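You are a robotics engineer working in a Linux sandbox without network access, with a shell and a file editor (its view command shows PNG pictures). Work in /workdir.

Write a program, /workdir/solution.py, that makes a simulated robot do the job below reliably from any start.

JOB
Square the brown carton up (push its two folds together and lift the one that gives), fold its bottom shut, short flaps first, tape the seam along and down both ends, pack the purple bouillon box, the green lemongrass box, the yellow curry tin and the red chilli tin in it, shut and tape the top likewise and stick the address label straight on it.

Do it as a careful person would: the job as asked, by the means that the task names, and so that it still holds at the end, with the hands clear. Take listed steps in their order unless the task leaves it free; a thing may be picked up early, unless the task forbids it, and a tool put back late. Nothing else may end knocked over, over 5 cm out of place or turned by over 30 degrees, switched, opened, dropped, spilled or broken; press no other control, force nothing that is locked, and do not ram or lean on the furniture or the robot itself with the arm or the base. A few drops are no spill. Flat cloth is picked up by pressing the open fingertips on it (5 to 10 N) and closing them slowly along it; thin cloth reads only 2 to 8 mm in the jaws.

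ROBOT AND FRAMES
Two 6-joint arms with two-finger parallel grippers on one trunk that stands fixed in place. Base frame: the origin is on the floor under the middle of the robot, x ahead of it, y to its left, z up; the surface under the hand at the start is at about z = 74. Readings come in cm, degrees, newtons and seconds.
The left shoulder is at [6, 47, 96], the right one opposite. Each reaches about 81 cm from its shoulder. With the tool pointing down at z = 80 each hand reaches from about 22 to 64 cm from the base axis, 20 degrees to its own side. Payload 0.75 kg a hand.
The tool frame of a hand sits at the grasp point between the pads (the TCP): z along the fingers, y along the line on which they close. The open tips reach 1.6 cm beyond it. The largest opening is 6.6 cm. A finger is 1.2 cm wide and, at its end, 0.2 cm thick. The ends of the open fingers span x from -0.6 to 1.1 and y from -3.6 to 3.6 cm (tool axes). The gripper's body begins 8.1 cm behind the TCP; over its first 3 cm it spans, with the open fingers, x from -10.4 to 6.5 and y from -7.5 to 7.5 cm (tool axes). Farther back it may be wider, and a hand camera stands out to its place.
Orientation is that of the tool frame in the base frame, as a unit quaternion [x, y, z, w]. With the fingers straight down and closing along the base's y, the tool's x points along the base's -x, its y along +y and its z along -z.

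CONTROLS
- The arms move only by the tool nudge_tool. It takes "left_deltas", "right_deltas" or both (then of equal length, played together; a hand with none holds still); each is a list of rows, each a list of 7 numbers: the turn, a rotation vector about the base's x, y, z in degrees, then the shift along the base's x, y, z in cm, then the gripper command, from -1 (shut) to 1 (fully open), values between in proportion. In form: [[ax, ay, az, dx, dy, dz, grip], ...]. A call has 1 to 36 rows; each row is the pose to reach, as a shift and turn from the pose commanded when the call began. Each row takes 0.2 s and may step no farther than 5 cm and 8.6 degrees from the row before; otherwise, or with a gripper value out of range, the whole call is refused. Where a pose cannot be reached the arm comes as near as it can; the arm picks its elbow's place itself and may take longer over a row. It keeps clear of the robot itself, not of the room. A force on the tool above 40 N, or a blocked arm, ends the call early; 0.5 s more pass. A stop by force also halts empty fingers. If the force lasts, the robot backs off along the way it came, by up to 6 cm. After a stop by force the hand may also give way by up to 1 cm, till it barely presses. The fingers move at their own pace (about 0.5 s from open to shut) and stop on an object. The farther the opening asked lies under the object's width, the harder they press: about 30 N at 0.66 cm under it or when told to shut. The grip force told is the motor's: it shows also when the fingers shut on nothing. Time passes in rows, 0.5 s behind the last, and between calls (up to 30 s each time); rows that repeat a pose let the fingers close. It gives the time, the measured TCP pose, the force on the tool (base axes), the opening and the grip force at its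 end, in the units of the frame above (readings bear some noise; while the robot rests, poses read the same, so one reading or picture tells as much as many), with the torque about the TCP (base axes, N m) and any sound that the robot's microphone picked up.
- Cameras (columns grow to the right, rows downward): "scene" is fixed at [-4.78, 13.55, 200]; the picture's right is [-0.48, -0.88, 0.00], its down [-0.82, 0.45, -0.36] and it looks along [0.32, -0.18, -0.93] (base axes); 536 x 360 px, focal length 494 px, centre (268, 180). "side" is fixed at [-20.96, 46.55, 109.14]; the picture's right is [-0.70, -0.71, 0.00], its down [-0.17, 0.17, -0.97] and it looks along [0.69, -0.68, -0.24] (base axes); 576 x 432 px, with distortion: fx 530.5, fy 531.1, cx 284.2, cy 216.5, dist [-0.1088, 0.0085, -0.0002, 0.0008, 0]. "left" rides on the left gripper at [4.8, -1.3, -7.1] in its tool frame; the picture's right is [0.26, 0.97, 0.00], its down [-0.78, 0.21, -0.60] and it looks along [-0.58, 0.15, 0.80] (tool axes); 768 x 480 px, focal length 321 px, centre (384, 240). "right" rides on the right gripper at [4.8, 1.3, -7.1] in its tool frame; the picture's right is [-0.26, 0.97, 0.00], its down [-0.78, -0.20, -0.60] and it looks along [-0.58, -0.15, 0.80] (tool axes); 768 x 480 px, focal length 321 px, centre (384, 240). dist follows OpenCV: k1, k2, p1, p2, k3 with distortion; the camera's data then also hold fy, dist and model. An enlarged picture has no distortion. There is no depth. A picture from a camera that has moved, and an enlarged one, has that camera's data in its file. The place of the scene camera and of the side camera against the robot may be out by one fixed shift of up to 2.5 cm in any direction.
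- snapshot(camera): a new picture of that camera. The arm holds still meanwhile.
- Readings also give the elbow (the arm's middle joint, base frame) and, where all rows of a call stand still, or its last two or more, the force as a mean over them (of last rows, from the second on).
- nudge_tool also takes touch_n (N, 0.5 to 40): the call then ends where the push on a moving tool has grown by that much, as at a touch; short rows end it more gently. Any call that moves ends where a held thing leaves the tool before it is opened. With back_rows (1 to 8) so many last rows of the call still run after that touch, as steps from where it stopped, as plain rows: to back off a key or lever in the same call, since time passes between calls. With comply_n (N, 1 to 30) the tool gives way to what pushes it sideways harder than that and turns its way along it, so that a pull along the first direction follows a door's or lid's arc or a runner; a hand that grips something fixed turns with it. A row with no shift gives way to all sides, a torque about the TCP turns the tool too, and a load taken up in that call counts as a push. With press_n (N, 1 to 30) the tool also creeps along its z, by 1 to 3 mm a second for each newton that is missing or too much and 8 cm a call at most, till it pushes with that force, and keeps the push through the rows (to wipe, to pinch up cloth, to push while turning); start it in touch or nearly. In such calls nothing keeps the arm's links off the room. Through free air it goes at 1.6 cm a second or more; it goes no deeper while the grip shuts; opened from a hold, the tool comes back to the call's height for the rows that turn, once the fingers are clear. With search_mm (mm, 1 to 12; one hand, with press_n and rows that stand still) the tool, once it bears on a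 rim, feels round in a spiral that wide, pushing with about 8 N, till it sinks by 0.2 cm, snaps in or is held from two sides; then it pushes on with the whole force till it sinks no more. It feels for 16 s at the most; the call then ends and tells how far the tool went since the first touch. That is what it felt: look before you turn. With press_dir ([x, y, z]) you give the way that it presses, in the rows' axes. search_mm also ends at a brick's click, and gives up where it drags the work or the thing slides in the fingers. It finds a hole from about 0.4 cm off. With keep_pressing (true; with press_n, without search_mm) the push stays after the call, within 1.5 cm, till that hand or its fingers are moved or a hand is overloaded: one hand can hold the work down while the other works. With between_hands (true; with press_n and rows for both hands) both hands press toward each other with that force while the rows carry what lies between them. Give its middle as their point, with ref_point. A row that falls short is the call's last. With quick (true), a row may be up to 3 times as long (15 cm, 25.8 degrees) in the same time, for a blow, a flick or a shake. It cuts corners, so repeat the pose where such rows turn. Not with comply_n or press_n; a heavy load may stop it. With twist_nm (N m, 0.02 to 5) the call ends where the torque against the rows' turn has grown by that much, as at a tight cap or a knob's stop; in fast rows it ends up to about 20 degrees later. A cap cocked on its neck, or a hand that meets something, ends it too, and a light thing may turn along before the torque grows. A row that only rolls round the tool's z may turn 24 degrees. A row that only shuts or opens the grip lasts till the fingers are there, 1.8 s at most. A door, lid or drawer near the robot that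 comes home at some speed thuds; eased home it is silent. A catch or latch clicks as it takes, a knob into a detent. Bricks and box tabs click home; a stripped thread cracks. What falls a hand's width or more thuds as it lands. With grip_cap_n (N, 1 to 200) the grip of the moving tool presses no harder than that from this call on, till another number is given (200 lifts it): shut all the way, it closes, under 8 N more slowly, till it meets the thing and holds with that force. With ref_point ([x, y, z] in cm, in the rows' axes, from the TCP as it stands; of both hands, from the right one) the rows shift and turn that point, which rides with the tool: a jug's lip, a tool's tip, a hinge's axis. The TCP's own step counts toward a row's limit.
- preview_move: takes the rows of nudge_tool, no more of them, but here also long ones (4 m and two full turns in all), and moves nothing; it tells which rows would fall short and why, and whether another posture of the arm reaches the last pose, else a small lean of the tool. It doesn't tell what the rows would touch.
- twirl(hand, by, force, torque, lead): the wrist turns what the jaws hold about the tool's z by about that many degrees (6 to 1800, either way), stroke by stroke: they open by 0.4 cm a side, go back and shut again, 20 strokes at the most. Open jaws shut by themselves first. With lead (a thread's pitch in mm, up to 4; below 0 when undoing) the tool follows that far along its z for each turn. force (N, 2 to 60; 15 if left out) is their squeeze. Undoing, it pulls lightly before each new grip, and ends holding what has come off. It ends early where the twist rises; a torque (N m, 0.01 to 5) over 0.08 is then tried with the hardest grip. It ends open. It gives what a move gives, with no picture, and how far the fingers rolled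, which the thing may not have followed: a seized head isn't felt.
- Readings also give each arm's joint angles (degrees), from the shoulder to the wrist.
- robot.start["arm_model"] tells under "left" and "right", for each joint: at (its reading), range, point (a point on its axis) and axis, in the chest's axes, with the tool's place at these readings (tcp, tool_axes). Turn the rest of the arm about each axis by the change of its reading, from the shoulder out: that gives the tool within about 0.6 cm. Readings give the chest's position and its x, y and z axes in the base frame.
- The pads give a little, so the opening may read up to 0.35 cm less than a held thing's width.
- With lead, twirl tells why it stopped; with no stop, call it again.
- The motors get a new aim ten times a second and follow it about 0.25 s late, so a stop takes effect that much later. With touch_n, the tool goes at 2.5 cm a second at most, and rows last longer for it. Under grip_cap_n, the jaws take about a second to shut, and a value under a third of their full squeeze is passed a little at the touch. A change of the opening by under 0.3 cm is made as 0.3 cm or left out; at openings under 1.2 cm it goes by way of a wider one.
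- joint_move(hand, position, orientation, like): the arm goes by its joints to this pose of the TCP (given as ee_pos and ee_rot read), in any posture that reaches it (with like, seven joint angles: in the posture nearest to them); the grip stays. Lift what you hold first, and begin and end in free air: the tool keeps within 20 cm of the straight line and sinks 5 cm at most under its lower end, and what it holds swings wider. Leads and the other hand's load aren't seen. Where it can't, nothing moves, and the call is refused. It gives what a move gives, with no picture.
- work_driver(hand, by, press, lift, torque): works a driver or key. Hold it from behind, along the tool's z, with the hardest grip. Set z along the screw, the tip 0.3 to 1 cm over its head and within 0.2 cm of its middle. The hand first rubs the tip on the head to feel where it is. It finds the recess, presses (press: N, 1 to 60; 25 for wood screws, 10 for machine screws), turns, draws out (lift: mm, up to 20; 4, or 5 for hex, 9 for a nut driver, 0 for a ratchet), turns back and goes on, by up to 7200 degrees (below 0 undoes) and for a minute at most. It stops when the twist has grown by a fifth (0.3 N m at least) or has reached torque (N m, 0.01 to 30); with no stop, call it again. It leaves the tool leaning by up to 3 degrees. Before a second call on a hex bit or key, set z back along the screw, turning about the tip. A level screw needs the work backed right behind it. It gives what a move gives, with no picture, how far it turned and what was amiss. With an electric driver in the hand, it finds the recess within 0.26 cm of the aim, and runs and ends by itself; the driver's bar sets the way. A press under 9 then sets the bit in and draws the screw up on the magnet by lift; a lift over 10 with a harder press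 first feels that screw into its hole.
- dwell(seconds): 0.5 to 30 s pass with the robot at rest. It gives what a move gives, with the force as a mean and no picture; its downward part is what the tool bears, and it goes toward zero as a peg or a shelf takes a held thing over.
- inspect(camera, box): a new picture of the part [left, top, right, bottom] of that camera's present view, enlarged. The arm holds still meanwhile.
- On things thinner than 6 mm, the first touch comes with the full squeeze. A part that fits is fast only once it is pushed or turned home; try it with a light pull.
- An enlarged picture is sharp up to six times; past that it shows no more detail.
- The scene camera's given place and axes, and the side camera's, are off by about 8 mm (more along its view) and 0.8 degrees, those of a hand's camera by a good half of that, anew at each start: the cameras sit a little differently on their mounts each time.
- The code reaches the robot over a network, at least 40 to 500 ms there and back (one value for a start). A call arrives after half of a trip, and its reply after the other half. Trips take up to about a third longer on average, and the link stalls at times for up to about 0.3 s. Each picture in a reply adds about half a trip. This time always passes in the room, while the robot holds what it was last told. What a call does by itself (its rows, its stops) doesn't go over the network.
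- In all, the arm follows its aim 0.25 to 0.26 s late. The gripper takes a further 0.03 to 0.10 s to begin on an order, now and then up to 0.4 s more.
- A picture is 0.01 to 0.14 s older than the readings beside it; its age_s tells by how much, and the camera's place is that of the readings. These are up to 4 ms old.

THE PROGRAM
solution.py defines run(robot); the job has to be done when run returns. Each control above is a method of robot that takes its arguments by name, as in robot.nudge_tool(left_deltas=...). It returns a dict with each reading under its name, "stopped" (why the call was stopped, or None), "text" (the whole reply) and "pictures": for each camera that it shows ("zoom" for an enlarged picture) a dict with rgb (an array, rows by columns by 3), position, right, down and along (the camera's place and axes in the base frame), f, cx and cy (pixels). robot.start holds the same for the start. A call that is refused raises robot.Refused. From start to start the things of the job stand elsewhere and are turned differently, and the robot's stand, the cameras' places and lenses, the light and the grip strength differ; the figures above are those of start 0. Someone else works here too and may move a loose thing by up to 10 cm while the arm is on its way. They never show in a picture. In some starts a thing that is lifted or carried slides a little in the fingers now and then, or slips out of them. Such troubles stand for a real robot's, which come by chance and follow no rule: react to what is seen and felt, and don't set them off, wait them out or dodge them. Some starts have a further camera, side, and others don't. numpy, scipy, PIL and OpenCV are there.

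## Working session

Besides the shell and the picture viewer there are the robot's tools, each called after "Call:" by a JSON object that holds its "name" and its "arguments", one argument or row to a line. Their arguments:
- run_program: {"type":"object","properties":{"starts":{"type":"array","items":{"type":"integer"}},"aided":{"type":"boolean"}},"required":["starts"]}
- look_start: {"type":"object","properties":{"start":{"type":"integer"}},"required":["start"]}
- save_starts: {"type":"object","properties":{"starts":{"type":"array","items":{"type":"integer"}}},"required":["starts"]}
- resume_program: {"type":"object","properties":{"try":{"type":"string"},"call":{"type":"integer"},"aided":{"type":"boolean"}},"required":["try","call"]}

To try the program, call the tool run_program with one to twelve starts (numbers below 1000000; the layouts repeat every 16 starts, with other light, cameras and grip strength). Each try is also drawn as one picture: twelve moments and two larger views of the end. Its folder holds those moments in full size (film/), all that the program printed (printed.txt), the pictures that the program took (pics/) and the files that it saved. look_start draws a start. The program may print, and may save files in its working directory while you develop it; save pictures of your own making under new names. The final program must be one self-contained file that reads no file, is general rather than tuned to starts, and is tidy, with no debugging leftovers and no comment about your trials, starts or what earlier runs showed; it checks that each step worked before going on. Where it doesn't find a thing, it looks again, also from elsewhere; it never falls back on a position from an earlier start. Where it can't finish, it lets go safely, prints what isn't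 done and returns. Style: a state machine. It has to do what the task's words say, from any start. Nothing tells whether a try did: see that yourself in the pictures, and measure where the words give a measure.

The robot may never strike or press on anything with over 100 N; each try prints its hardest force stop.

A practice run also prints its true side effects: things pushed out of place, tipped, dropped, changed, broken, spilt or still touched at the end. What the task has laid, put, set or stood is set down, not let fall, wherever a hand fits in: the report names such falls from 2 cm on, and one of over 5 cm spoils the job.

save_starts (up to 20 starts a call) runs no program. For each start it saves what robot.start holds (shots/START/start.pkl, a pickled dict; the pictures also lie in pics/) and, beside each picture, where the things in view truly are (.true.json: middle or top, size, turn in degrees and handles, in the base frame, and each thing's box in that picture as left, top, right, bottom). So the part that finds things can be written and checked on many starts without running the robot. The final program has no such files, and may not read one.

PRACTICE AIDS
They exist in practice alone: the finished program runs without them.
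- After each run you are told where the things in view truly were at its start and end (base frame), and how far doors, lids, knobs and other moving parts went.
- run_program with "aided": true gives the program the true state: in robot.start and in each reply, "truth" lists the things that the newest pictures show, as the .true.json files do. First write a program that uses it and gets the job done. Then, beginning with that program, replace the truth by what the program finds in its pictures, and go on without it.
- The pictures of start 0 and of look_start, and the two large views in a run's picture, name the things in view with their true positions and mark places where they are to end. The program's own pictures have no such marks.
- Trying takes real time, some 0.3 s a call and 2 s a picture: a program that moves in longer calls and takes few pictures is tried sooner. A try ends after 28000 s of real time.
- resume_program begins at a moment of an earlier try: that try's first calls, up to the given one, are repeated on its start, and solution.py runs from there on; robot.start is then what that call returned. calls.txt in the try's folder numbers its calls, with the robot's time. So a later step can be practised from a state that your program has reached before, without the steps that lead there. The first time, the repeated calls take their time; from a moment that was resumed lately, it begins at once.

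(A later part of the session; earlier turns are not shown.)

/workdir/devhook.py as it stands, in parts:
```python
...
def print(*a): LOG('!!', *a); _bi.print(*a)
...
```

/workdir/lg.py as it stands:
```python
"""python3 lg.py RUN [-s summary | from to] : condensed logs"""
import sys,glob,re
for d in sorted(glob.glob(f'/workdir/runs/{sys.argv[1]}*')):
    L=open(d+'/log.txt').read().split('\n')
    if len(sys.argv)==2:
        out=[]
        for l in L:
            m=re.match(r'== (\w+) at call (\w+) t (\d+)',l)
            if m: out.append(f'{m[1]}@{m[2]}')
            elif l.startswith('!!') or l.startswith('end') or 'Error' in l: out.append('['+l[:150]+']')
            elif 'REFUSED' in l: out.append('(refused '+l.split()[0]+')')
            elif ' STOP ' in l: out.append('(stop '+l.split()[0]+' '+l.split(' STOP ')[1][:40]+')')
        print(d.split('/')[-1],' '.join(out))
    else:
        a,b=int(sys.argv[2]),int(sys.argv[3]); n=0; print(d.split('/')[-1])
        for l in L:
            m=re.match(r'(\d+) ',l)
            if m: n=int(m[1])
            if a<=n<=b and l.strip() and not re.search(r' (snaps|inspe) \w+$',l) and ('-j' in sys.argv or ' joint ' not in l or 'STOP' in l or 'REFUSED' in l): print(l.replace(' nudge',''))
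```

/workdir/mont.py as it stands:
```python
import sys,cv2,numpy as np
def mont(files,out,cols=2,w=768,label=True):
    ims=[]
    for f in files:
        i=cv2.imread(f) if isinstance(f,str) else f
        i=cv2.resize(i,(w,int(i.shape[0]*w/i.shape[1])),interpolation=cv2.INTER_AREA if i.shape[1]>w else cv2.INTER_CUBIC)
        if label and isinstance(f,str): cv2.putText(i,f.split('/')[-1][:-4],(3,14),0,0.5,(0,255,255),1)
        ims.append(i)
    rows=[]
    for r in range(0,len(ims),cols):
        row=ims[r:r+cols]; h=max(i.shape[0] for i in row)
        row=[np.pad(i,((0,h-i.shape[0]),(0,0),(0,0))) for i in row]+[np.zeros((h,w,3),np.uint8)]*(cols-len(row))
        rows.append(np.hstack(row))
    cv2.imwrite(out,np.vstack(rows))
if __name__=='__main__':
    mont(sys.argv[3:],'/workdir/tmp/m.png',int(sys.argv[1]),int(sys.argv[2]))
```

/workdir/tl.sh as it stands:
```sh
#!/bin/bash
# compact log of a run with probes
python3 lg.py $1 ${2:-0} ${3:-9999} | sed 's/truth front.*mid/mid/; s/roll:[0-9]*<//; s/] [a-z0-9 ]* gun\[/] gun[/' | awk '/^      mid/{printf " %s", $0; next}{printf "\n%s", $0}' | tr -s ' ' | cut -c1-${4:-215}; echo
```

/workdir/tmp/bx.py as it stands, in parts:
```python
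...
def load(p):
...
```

```bash
cd /workdir && ./tl.sh 100_start42 663 766 230 | grep -v 'inspe\|snaps\|joint\|travel' | sed 's/ sd [0-9.]*//; s/share //; s/<short_flaps:[0-9]*//' | awk '/fit/{print substr($0,1,14) substr($0,index($0,"mid"));next}{print}' | cut -c1-190 | head -70; python3 - <<'EOF'
import pickle,glob,numpy as np
for f in sorted(glob.glob('/workdir/runs/100_start42/box_*.pkl')):
    n=int(f[-7:-4])
    if 660<n<770:
        T=pickle.load(open(f,'rb'))['truth']; print(n,[(k.split()[0],v['centre'],v.get('tilt')) for k,v in T.items() if k.split()[0] in('red','green','yellow','purple') and ('tin' in k or 'box' in k)])
EOF
```

```text
100_start42
 fit 664_131 r fit 664_131 red 0.85 n 46 x[39.6 -14.8 -0. ] | tin [40.0, -14.6, 79.9] 156.0 t0
== short_flaps at call 663 t 1078 cpu 50
 fit 665_132 cmid[42.7 -12.4 79.2] b-26 f-26 l-1 r-0 sq87
666 1080s pinch_flap:1485 R1 tip[44.2 -13.5 97.2] lag[-0.1 -0 -0 ] a0 F[5 8 2] w4.95
 fit 670_133 cmid[42.7 -12.4 79.2] b-26 f-26 l-1 r-0 sq87
671 1086s pinch_flap:1488 R5 tip[37.9 -22.2 89 ] lag[-0 0.1 -0 ] a0 F[-4 -4 -0] w4.95
672 1087s pinch_flap:1489 R2 tip[37.9 -22.2 89 ] lag[-0 0 -0] a0 F[-4 -5 -1] w0.27
673 1089s centre_box:1501 R7 tip[35.2 -23.8 89.3] lag[-0.1 -0.1 -0.3] a1 F[6 6 -5] w0.23
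674 1091s centre_box:1503 R2 tip[35.1 -23.8 89.5] lag[-0.1 -0.1 -0.5] a1 F[4 4 -2] w3.04
675 1092s centre_box:1504 R4 tip[32.8 -26.1 95.6] lag[0 0.1 -0.7] a1 F[0 0 -5] w3.04
 fit 677_134 cmid[40.4 -14.3 79.2] b-26 f-25 l-1 r-0 sq87
678 1094s pinch_flap:1485 R1 tip[32.8 -26.1 95.6] lag[0.1 0.1 -0.7] a1 F[1 -1 -4] w5.03
 fit 681_135 cmid[40.4 -14.3 79.2] b-26 f-25 l-1 r-0
682 1099s pinch_flap:1488 R4 tip[47.6 -22.6 89.3] lag[0.1 -0 -0 ] a0 F[2 1 4] w5.03
683 1100s pinch_flap:1489 R2 tip[47.6 -22.6 89.2] lag[0.1 -0 0 ] a0 F[-3 -2 6] w0.23
684 1103s short_flaps:1518 R11 tip[44.8 -19.9 87.5] lag[-0.1 0 0 ] a0 F[2 0 4] w0.23
685 1105s short_flaps:1519 R6 tip[46.3 -21.4 89 ] lag[0.1 -0 0 ] a0 F[1 1 -0] w0.23
686 1106s short_flaps:1520 R1 tip[46.4 -21.3 89.3] lag[-0.1 -0.1 -0.3] a1 F[-1 -1 -5] w6.55
687 1108s short_flaps:1521 R3 tip[47.1 -22.1 93.8] lag[-0.1 0.1 -0.1] a1 F[1 1 -4] w6.55
 fit 689_136 cmid[40.3 -14.3 79.2] b-26 f-25 l-1 r20
690 1110s short_flaps:1524 L1 tip[33.2 69.3 104.8] lag[0.2 0.1 -0 ] a0 F[1 0 -1] w6.59 R1 tip[47.1 -22.1 93.9] lag[-0.1 0.1 -0.2] a0 F[2 2 -3] w6.55
 fit 697_137 c fit 697_137 card 0.89 n 535 x[39.7 -14.5 -45.8 92.1 -25.6 18.1 -25.5 0.9 89.6 90. 90. 90. ]
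 truth front[45.6 -8.7 79.2] yaw -46.0 tilt 90 b-26 f-25 l-1 r20 sq87
698 1121s short_flaps:1536 L6 tip[30.7 -3.4 80.9] lag[0 0 -0] a0 F[-3 7 2] w6.59 R6 tip[51 -23.9 88.4] lag[0 -0 0.2] a1 F[2 1 2] w6.55
699 1127s short_flaps:1546 R25 tip[48 -20.6 79.8] lag[-0.1 -0.3 -0.5] a0 F[-7 -2 4] w2.50
 fit 701_138 cmid[40.1 -14.2 79.2] l-1 r154 sq87
702 1130s short_flaps:1543 L5 tip[29.4 -2.2 87.8] lag[-0.1 0.2 -0.5] a0 F[-0 -3 -5] w6.59
703 1136s short_flaps:1546 L28 tip[34.4 -6.9 82.3] lag[-0.9 0.8 -3 ] a4 F[4 -6 11] w3.47
704 1138s short_flaps:1549 L2 tip[34.3 -7 82.6] lag[-0.7 0.9 -3.3] a4 F[-2 4 3] w3.74 | left hand out of reach, approached as far as the arm can: row 1 (row 1: the arm can't take that pose f
705 1140s short_flaps:1550 L7 tip[34.3 -7 82.1] lag[-0.7 0.8 -2.8] a7 F[1 2 27] w3.94
706 1142s short_flaps:1551 L4 tip[34.4 -7 82.2] lag[-0.8 0.8 -2.9] a7 F[2 0 25] w3.47
707 1143s short_flaps:1549 L2 tip[34.3 -7 82.1] lag[-0.7 0.8 -2.7] a7 F[4 -3 26] w4.02
708 1144s short_flaps:1550 L2 tip[34.3 -7 82.1] lag[-0.7 0.8 -2.7] a7 F[2 -2 25] w4.02
709 1146s short_flaps:1551 L4 tip[34.4 -7 82.1] lag[-0.8 0.9 -2.8] a7 F[2 -0 24] w3.71
710 1151s short_flaps:1554 dwell
711 1155s short_flaps:1555 L15 tip[34.1 -6.8 89.1] lag[0.6 -0.5 1.1] a2 F[1 -3 -5] w6.59 R15 tip[46.7 -19.7 90.5] lag[-0.1 0.1 -0.3] a1 F[0 0 -4] w6.59
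712 1156s short_flaps:1558 L4 tip[28.8 -1.8 92.2] lag[0.9 -0.6 1 ] a1 F[3 -10 -1] w6.59 R4 tip[49 -24.7 92.5] lag[-0.1 0.1 -0.3] a1 F[0 0 -4] w6.59
 fit 715_139 cmid[40.2 -14.6 79.2] b-26 f-25 l63 r96 sq87
 short flaps [-25.2 95. -25.8 65. ]
 short_flaps:1563 mid[ 40.2 -14.6 79.2] b-26 f-25 l63 r96 sq87
!! short_flaps: a short flap has sprung back
719 1160s clear:1244<let_go:1252 R2 tip[49 -24.6 92.7] lag[-0 -0 -0.2] a0 F[-1 0 -5] w6.59
720 1162s clear:1247<let_go:1252 R8 tip[49.5 -26.2 102.1] lag[0 -0 0.1] a1 F[-4 -1 -3] w6.59
721 1163s clear:1244<let_go:1252 L2 tip[28.4 -1 91.3] lag[0.4 -0.8 1 ] a1 F[4 -9 -0] w6.59
== short_flaps at call 724 t 1170 cpu 53
 fit 725_140 c fit 725_140 card 0.94 n 328 x[39.7 -15. -45.6 92.6 -25.3 94.4 -25.8 63.1 89.6 90. 90. 90. ]
 truth front[45.5 -9. 79.2] yaw -46.0 tilt 90 
726 1171s short_flaps:1524 L1 tip[33.1 69.6 104.8] lag[0.2 -0.1 -0 ] a0 F[2 2 -2] w6.59 R1 tip[32.1 -69.3 104.5] lag[0.2 -0.1 0 ] a0 F[2 -2 -4] w6.59
 fit 732_141 c fit 732_141 card 0.92 n 586 x[39.7 -15. -45.6 92.5 -25.1 93.9 -26.1 62.4 89.6 90. 89.9 90. ]
 truth front[45.5 -9. 79.2] yaw -46.0 tilt 90 b-26 f-25 l63 r96 sq87
733 1181s short_flaps:1536 L6 tip[31 -3.8 80.9] lag[-0.3 -0.1 -0.1] a1 F[-3 9 2] w6.59 R6 tip[51 -24.1 88.7] lag[0 -0.1 -0.1] a0 F[1 0 3] w6.59
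734 1187s short_flaps:1546 R25 tip[47.9 -21.2 79.5] lag[-0 -0 -0.2] a0 F[-8 -2 3] w2.38
 fit 736_142 cmid[40.2 -14.7 79.2] l63 r156 sq87
737 1189s short_flaps:1543 L5 tip[29.5 -2.6 87.6] lag[-0.2 -0 -0.2] a1 F[0 -2 -4] w6.59
738 1196s short_flaps:1546 L28 tip[34.4 -7.4 82.2] lag[-0.8 0.6 -2.8] a3 F[0 1 9] w3.82
739 1198s short_flaps:1549 L2 tip[34.3 -7.6 82.5] lag[-0.7 0.8 -3.2] a4 F[2 -6 2] w3.78 | left hand out of reach, approached as far as the arm can: row 1 (row 1: the arm can't take that pose
740 1200s short_flaps:1550 L7 tip[34.3 -7.5 82.1] lag[-0.7 0.7 -2.8] a6 F[-3 8 25] w3.86
741 1202s short_flaps:1551 L4 tip[34.3 -7.6 82.2] lag[-0.7 0.8 -2.8] a6 F[-4 9 24] w3.55
742 1204s short_flaps:1549 L2 tip[34.4 -7.7 82 ] lag[-0.8 0.9 -2.7] a6 F[-1 4 22] w3.98
743 1205s short_flaps:1550 L2 tip[34.4 -7.6 82 ] lag[-0.8 0.9 -2.7] a6 F[-2 4 22] w3.98
744 1206s short_flaps:1551 L4 tip[34.4 -7.7 82 ] lag[-0.8 0.9 -2.7] a6 F[-2 8 22] w3.94
745 1211s short_flaps:1554 dwell
746 1215s short_flaps:1555 L15 tip[34.5 -7.2 88.9] lag[0.3 -0.7 1.3] a1 F[1 -3 -4] w6.59 R15 tip[46.7 -20.2 90.4] lag[-0.1 0 -0.2] a0 F[1 0 -5] w6.59
747 1216s short_flaps:1558 L4 tip[29.3 -2.2 92.1] lag[0.3 -0.8 1.2] a1 F[4 -11 -0] w6.59 R4 tip[49 -25.2 92.2] lag[-0.1 0.2 -0 ] a0 F[-0 -0 -5] w6.59
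 fit 750_143 cmid[40.3 -15. 79.2] b-26 f-25 l63 r96 sq87
 short flaps [-24.9 98. -26.2 107. ]
== long_flaps at call 747 t 1216 cpu 56
751 1219s long_flaps:1584 L1 tip[29.3 -2.2 92.1] lag[0.4 -0.8 1.1] a1 F[4 -9 -1] w4.99 R1 tip[49 -25.2 92.3] lag[-0.1 0.2 -0.1] a0 F[2 0 -3] w6.59
665 [('purple', [45.0, -9.6, 76.3], 0), ('green', [40.1, -15.1, 76.4], 0), ('yellow', [44.6, -7.4, 79.8], 0), ('red', [40.0, -14.6, 79.9], 0)]
670 [('purple', [45.0, -9.6, 76.3], 0), ('green', [40.1, -15.1, 76.4], 0), ('yellow', [44.6, -7.4, 79.8], 0), ('red', [40.0, -14.6, 79.9], 0)]
677 [('purple', [42.8, -11.6, 76.3], 0), ('green', [37.6, -16.9, 76.4], 0), ('yellow', [42.4, -9.5, 79.8], 0), ('red', [37.6, -16.4, 79.9], 0)]
681 [('purple', [42.8, -11.6, 76.3], 0), ('green', [37.6, -16.9, 76.4], 0), ('yellow', [42.4, -9.5, 79.8], 0), ('red', [37.6, -16.4, 79.9], 0)]
689 [('purple', [42.7, -11.6, 76.3], 0), ('green', [37.5, -16.9, 76.4], 0), ('yellow', [42.3, -9.4, 79.8], 0), ('red', [37.5, -16.3, 79.9], 0)]
697 [('purple', [42.7, -11.6, 76.3], 0), ('green', [37.5, -16.9, 76.4], 0), ('yellow', [42.3, -9.4, 79.8], 0), ('red', [37.5, -16.3, 79.9], 0)]
701 [('purple', [42.6, -11.5, 76.3], 0), ('green', [37.4, -16.8, 76.4], 0), ('yellow', [42.2, -9.4, 79.8], 0), ('red', [37.4, -16.2, 79.9], 0)]
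715 [('purple', [42.7, -12.0, 76.3], 0), ('green', [37.5, -17.2, 76.4], 0), ('yellow', [42.4, -9.8, 79.8], 0), ('red', [37.5, -16.7, 79.9], 0)]
725 [('purple', [42.7, -12.0, 76.3], 0), ('green', [37.5, -17.2, 76.4], 0), ('yellow', [42.4, -9.8, 79.8], 0), ('red', [37.5, -16.7, 79.9], 0)]
732 [('purple', [42.7, -12.0, 76.3], 0), ('green', [37.5, -17.2, 76.4], 0), ('yellow', [42.4, -9.8, 79.8], 0), ('red', [37.5, -16.7, 79.9], 0)]
736 [('purple', [42.6, -12.1, 76.3], 0), ('green', [37.4, -17.3, 76.4], 0), ('yellow', [42.3, -9.9, 79.8], 0), ('red', [37.4, -16.8, 79.9], 0)]
750 [('purple', [42.8, -12.4, 76.3], 0), ('green', [37.5, -17.6, 76.4], 0), ('yellow', [42.5, -10.3, 79.8], 0), ('red', [37.5, -17.1, 79.9], 0)]
761 [('purple', [42.8, -12.4, 76.3], 0), ('green', [37.5, -17.6, 76.4], 0), ('yellow', [42.5, -10.3, 79.8], 0), ('red', [37.5, -17.1, 79.9], 0)]
```

```bash
cd /workdir && ./tl.sh 100_start42 600 662 230 | grep -v 'inspe\|snaps' | sed 's/ sd [0-9.]*//; s/share //; s/<pack:[0-9]*//' | awk '/fit.*card/{print substr($0,1,14) substr($0,index($0,"mid"));next}{print}' | cut -c1-150 | grep -v 'fit.*red'; python3 - <<'EOF'
import pickle,glob,numpy as np
for f in sorted(glob.glob('/workdir/runs/100_start42/box_*.pkl')):
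    n=int(f[-7:-4])
    if 590<n<666:
        P=pickle.load(open(f,'rb')); T=P['truth']; print(n,P['state'][:8].round(1),[(k.split()[0],v['centre'],v.get('tilt')) for k,v in T.items() if k.split()[0] in('yellow','purple') and ('tin' in k or 'box' in k)])
EOF
```

```text
100_start42
 fit 602_122 cmid[40.8 -13.6 79.2] b-26 f-24 l0 r-0 sq87
603 992s pack:1881 R2 tip[40.1 -13.6 95.2] lag[0.1 -0.2 -0.4] a1 F[1 1 -5] w5.03
604 993s pack:1882 R2 tip[40 -13.8 94.7] lag[0.3 -0.1 -0.3] a1 F[7 10 -0] w5.03
605 995s pack:1884 R5 tip[40.2 -13.7 86.9] lag[0.3 -0.1 -0 ] a0 F[1 2 3] w5.03
606 998s pack:1885 R10 tip[42.9 -10.9 80.1] lag[0.1 -0.6 -0.9] a1 F[-2 -2 7] w5.03
607 999s release:1159 R2 tip[42.9 -11 79.7] lag[0.1 -0.5 -0.6] a1 F[-1 1 5] w6.16
608 1002s pack:1889 R10 tip[40.4 -13.5 94.7] lag[0.1 -0.3 -0.1] a1 F[0 0 -6] w6.16
 fit 611_123 yellow 0.96 n 47 x[42.9 -10.4 -0. ] | tin [43.3, -10.3, 79.8] -111.0 t0
== pack at call 610 t 1005 cpu 46
 fit 613_124 c fit 613_124 card 0.93 n 314 x[42.4 -12.6 -43.4 92.7 -29.4 0.3 -23.2 -0.1 89.8 90. 90. 90. ]
 truth front[47.7 -6.6 79.2] yaw -43.0 tilt 90 
617 1011s take:1132 L1 tip[33.2 69.4 104.8] lag[0.2 0.2 -0 ] a0 F[1 0 -3] w6.24
620 1015s take:1134 L2 tip[39.6 4.2 80 ] lag[-0.3 0.1 -0.4] a1 F[-4 2 2] w6.24
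622 1017s take:1137 L2 tip[39.6 4.2 79.1] lag[-0 -0.1 0 ] a0 F[-7 5 3] w6.24
623 1018s take:1139 L4 tip[39.4 4.4 76.5] lag[0.1 -0.3 0.2] a0 F[-0 0 4] w6.24
624 1020s take:1142 L3 tip[39.5 4.4 74.9] lag[0 -0.3 0.2] a1 F[-5 5 3] w6.24
625 1022s take:1143 L4 tip[39.6 4.2 74.9] lag[-0 -0.1 0.2] a0 F[-4 2 2] w4.45
626 1023s take:1150 L4 tip[39.6 4.1 80.9] lag[-0.1 -0 0.2] a0 F[1 -0 -6] w4.41
629 1028s set_down:1166 L6 tip[36.5 7.6 75.3] lag[0.1 -0.1 -0.2] a0 F[-5 5 8] w4.41
630 1030s release:1159 L2 tip[36.5 7.6 75.3] lag[0.1 -0.1 -0.2] a0 F[-2 1 -1] w5.62
631 1032s set_down:1170 L4 tip[36.9 7.5 82.4] lag[-0.2 -0 -0.3] a1 F[1 -0 -6] w5.62
== pack at call 632 t 1034 cpu 47
 fit 633_127 c fit 633_127 card 0.96 n 328 x[42.4 -12.6 -43.2 92.4 -29.4 0.3 -23.1 -0.1 89.8 90. 90. 90. ]
 truth front[47.7 -6.6 79.2] yaw -43.0 tilt 90 
637 1036s take:1132 R1 tip[32.1 -69.2 104.6] lag[0.1 -0.1 -0.1] a0 F[-1 0 -4] w6.16
642 1045s take:1134 R2 tip[36.2 8.1 79.4] lag[0.2 -0 0.2] a0 F[1 3 3] w6.16
644 1046s take:1137 R2 tip[36.5 8 79.1] lag[0.1 -0.1 0 ] a0 F[1 2 3] w6.16
645 1048s take:1139 R4 tip[36.4 7.8 76.5] lag[0.1 0.1 0.1] a1 F[-1 0 2] w6.16
646 1049s take:1142 R3 tip[36.4 7.9 75 ] lag[0.1 0 0.1] a1 F[-5 -11 2] w6.16
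647 1051s take:1143 R4 tip[36.6 8.1 75 ] lag[-0.1 -0.1 0.1] a0 F[-2 -1 1] w4.45
648 1053s take:1150 R4 tip[36.6 8 80.9] lag[-0 -0 0.2] a0 F[-0 -1 -6] w4.45
 fit 655_130 cmid[42.7 -12.4 79.2] b-26 f-26 l-1 r-0 sq87
656 1066s pack:1881 R2 tip[42 -12.4 94.8] lag[0 0.2 -0.2] a0 F[0 0 -5] w4.45
657 1067s pack:1882 R2 tip[42 -12.2 94.2] lag[-0 0.2 0.2] a0 F[-8 -4 -1] w4.45
658 1068s pack:1884 R5 tip[42 -12.2 87.2] lag[-0 0.2 0.2] a0 F[2 1 2] w4.45
659 1071s pack:1885 R9 tip[39.5 -14.7 80.1] lag[0 0 0.1] a0 F[2 1 2] w4.45
660 1072s release:1159 R2 tip[39.3 -14.7 79.9] lag[0.1 0.1 0.3] a0 F[-5 -4 1] w5.58
661 1075s pack:1889 R11 tip[42 -12 94.8] lag[-0 0 0] a0 F[0 1 -4] w5.58

602 [ 40.4 -13.9 -46.9  92.5 -27.2   0.2 -23.6   0.7] [('purple', [43.7, -10.7, 76.3], 0), ('yellow', [40.6, -13.2, 95.0], 0)]
613 [ 42.4 -12.6 -43.4  92.7 -29.4   0.3 -23.2  -0.1] [('purple', [45.0, -9.6, 76.3], 0), ('yellow', [43.3, -10.3, 79.8], 0)]
633 [ 42.4 -12.6 -43.2  92.4 -29.4   0.3 -23.1  -0.1] [('purple', [45.0, -9.6, 76.3], 0), ('yellow', [43.3, -10.3, 79.8], 0)]
655 [ 42.3 -12.5 -43.1  92.6 -29.5   0.3 -23.2   0.6] [('purple', [45.0, -9.6, 76.3], 0), ('yellow', [43.3, -10.3, 79.8], 0)]
665 [ 42.4 -12.6 -43.3  92.5 -29.5   0.5 -22.9  -0.1] [('purple', [45.0, -9.6, 76.3], 0), ('yellow', [44.6, -7.4, 79.8], 0)]
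```

```bash
cd /workdir && ls runs/100_start42/f60* runs/100_start42/f61[0-3]*; python3 mont.py 3 600 runs/100_start42/f602_* runs/100_start42/f611_* runs/100_start42/f613_* runs/100_start42/f554_*  runs/100_start42/f664_*
```

```text
runs/100_start42/f602_122_0.jpg
runs/100_start42/f602_122_1.jpg
runs/100_start42/f611_123_0.jpg
runs/100_start42/f613_124_0.jpg
```

View /workdir/tmp/m.png

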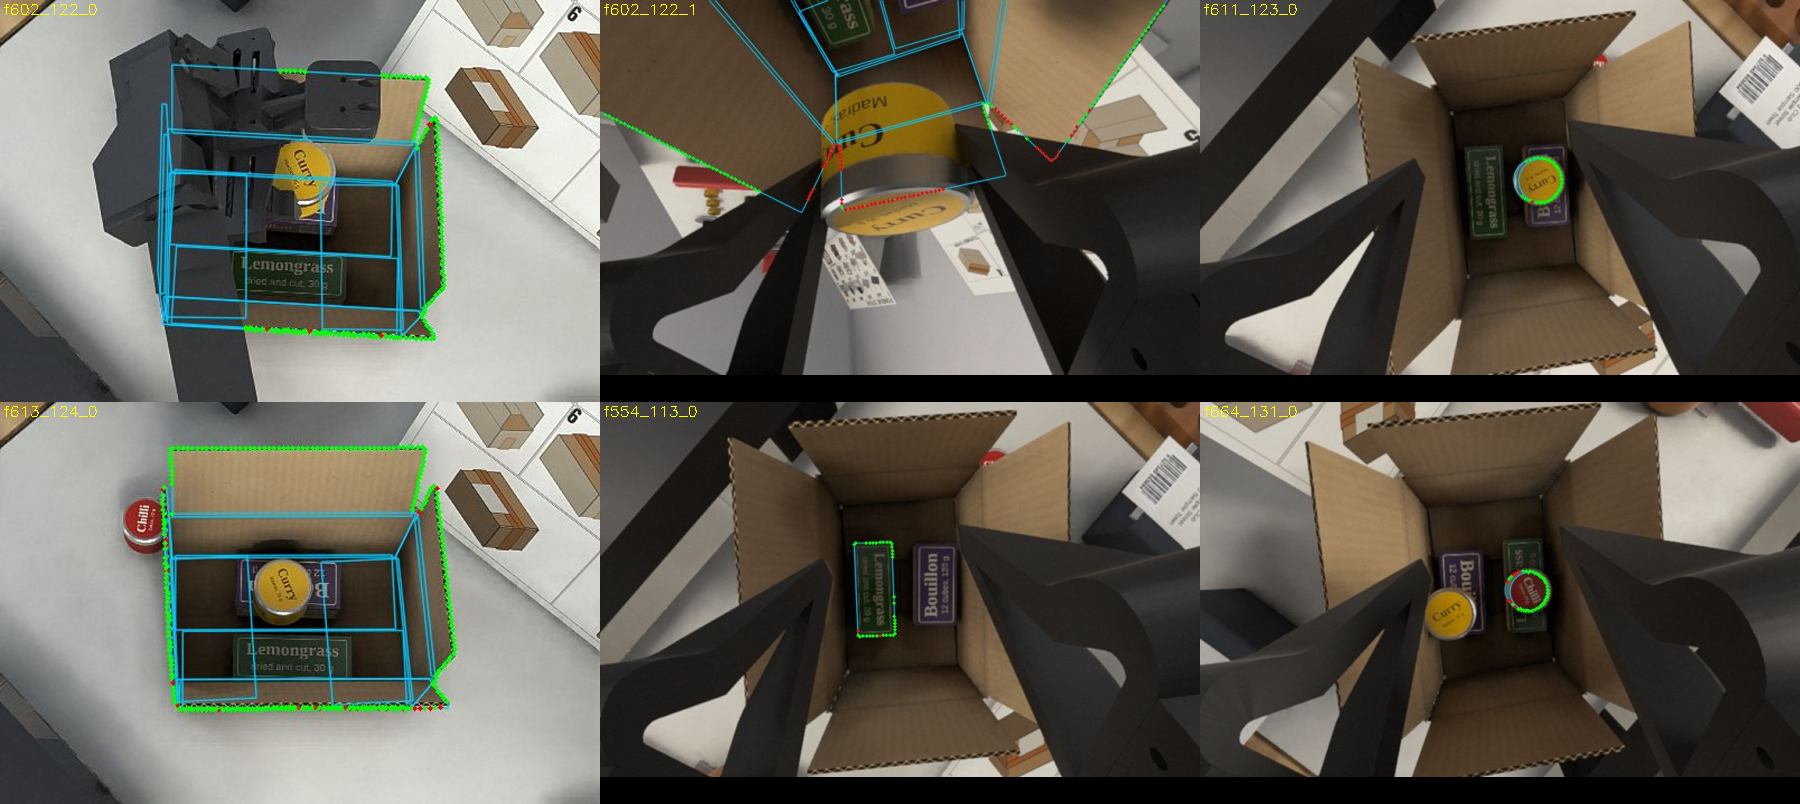

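```bash
cd /workdir && wc src/*.py && ls runs | tail -20
```

```text
  163   615  4088 src/p1_geometry.py
  337  2124 16298 src/p2_arms.py
  270  1921 14791 src/p3_vision.py
  217  1594 11018 src/p4_things.py
  212  1182 10096 src/p5_bench.py
  774  4968 41593 src/p6_job.py
 1973 12404 97884 total
093_start38
093_start39
094_start36
095_start36
096_start36
097_start34
098_start34
099_start34
100_start33
100_start40
100_start41
100_start42
100_start44
100_start45
100_start46
100_start47
101_start33
102_start33
103_start33
104_start33
```

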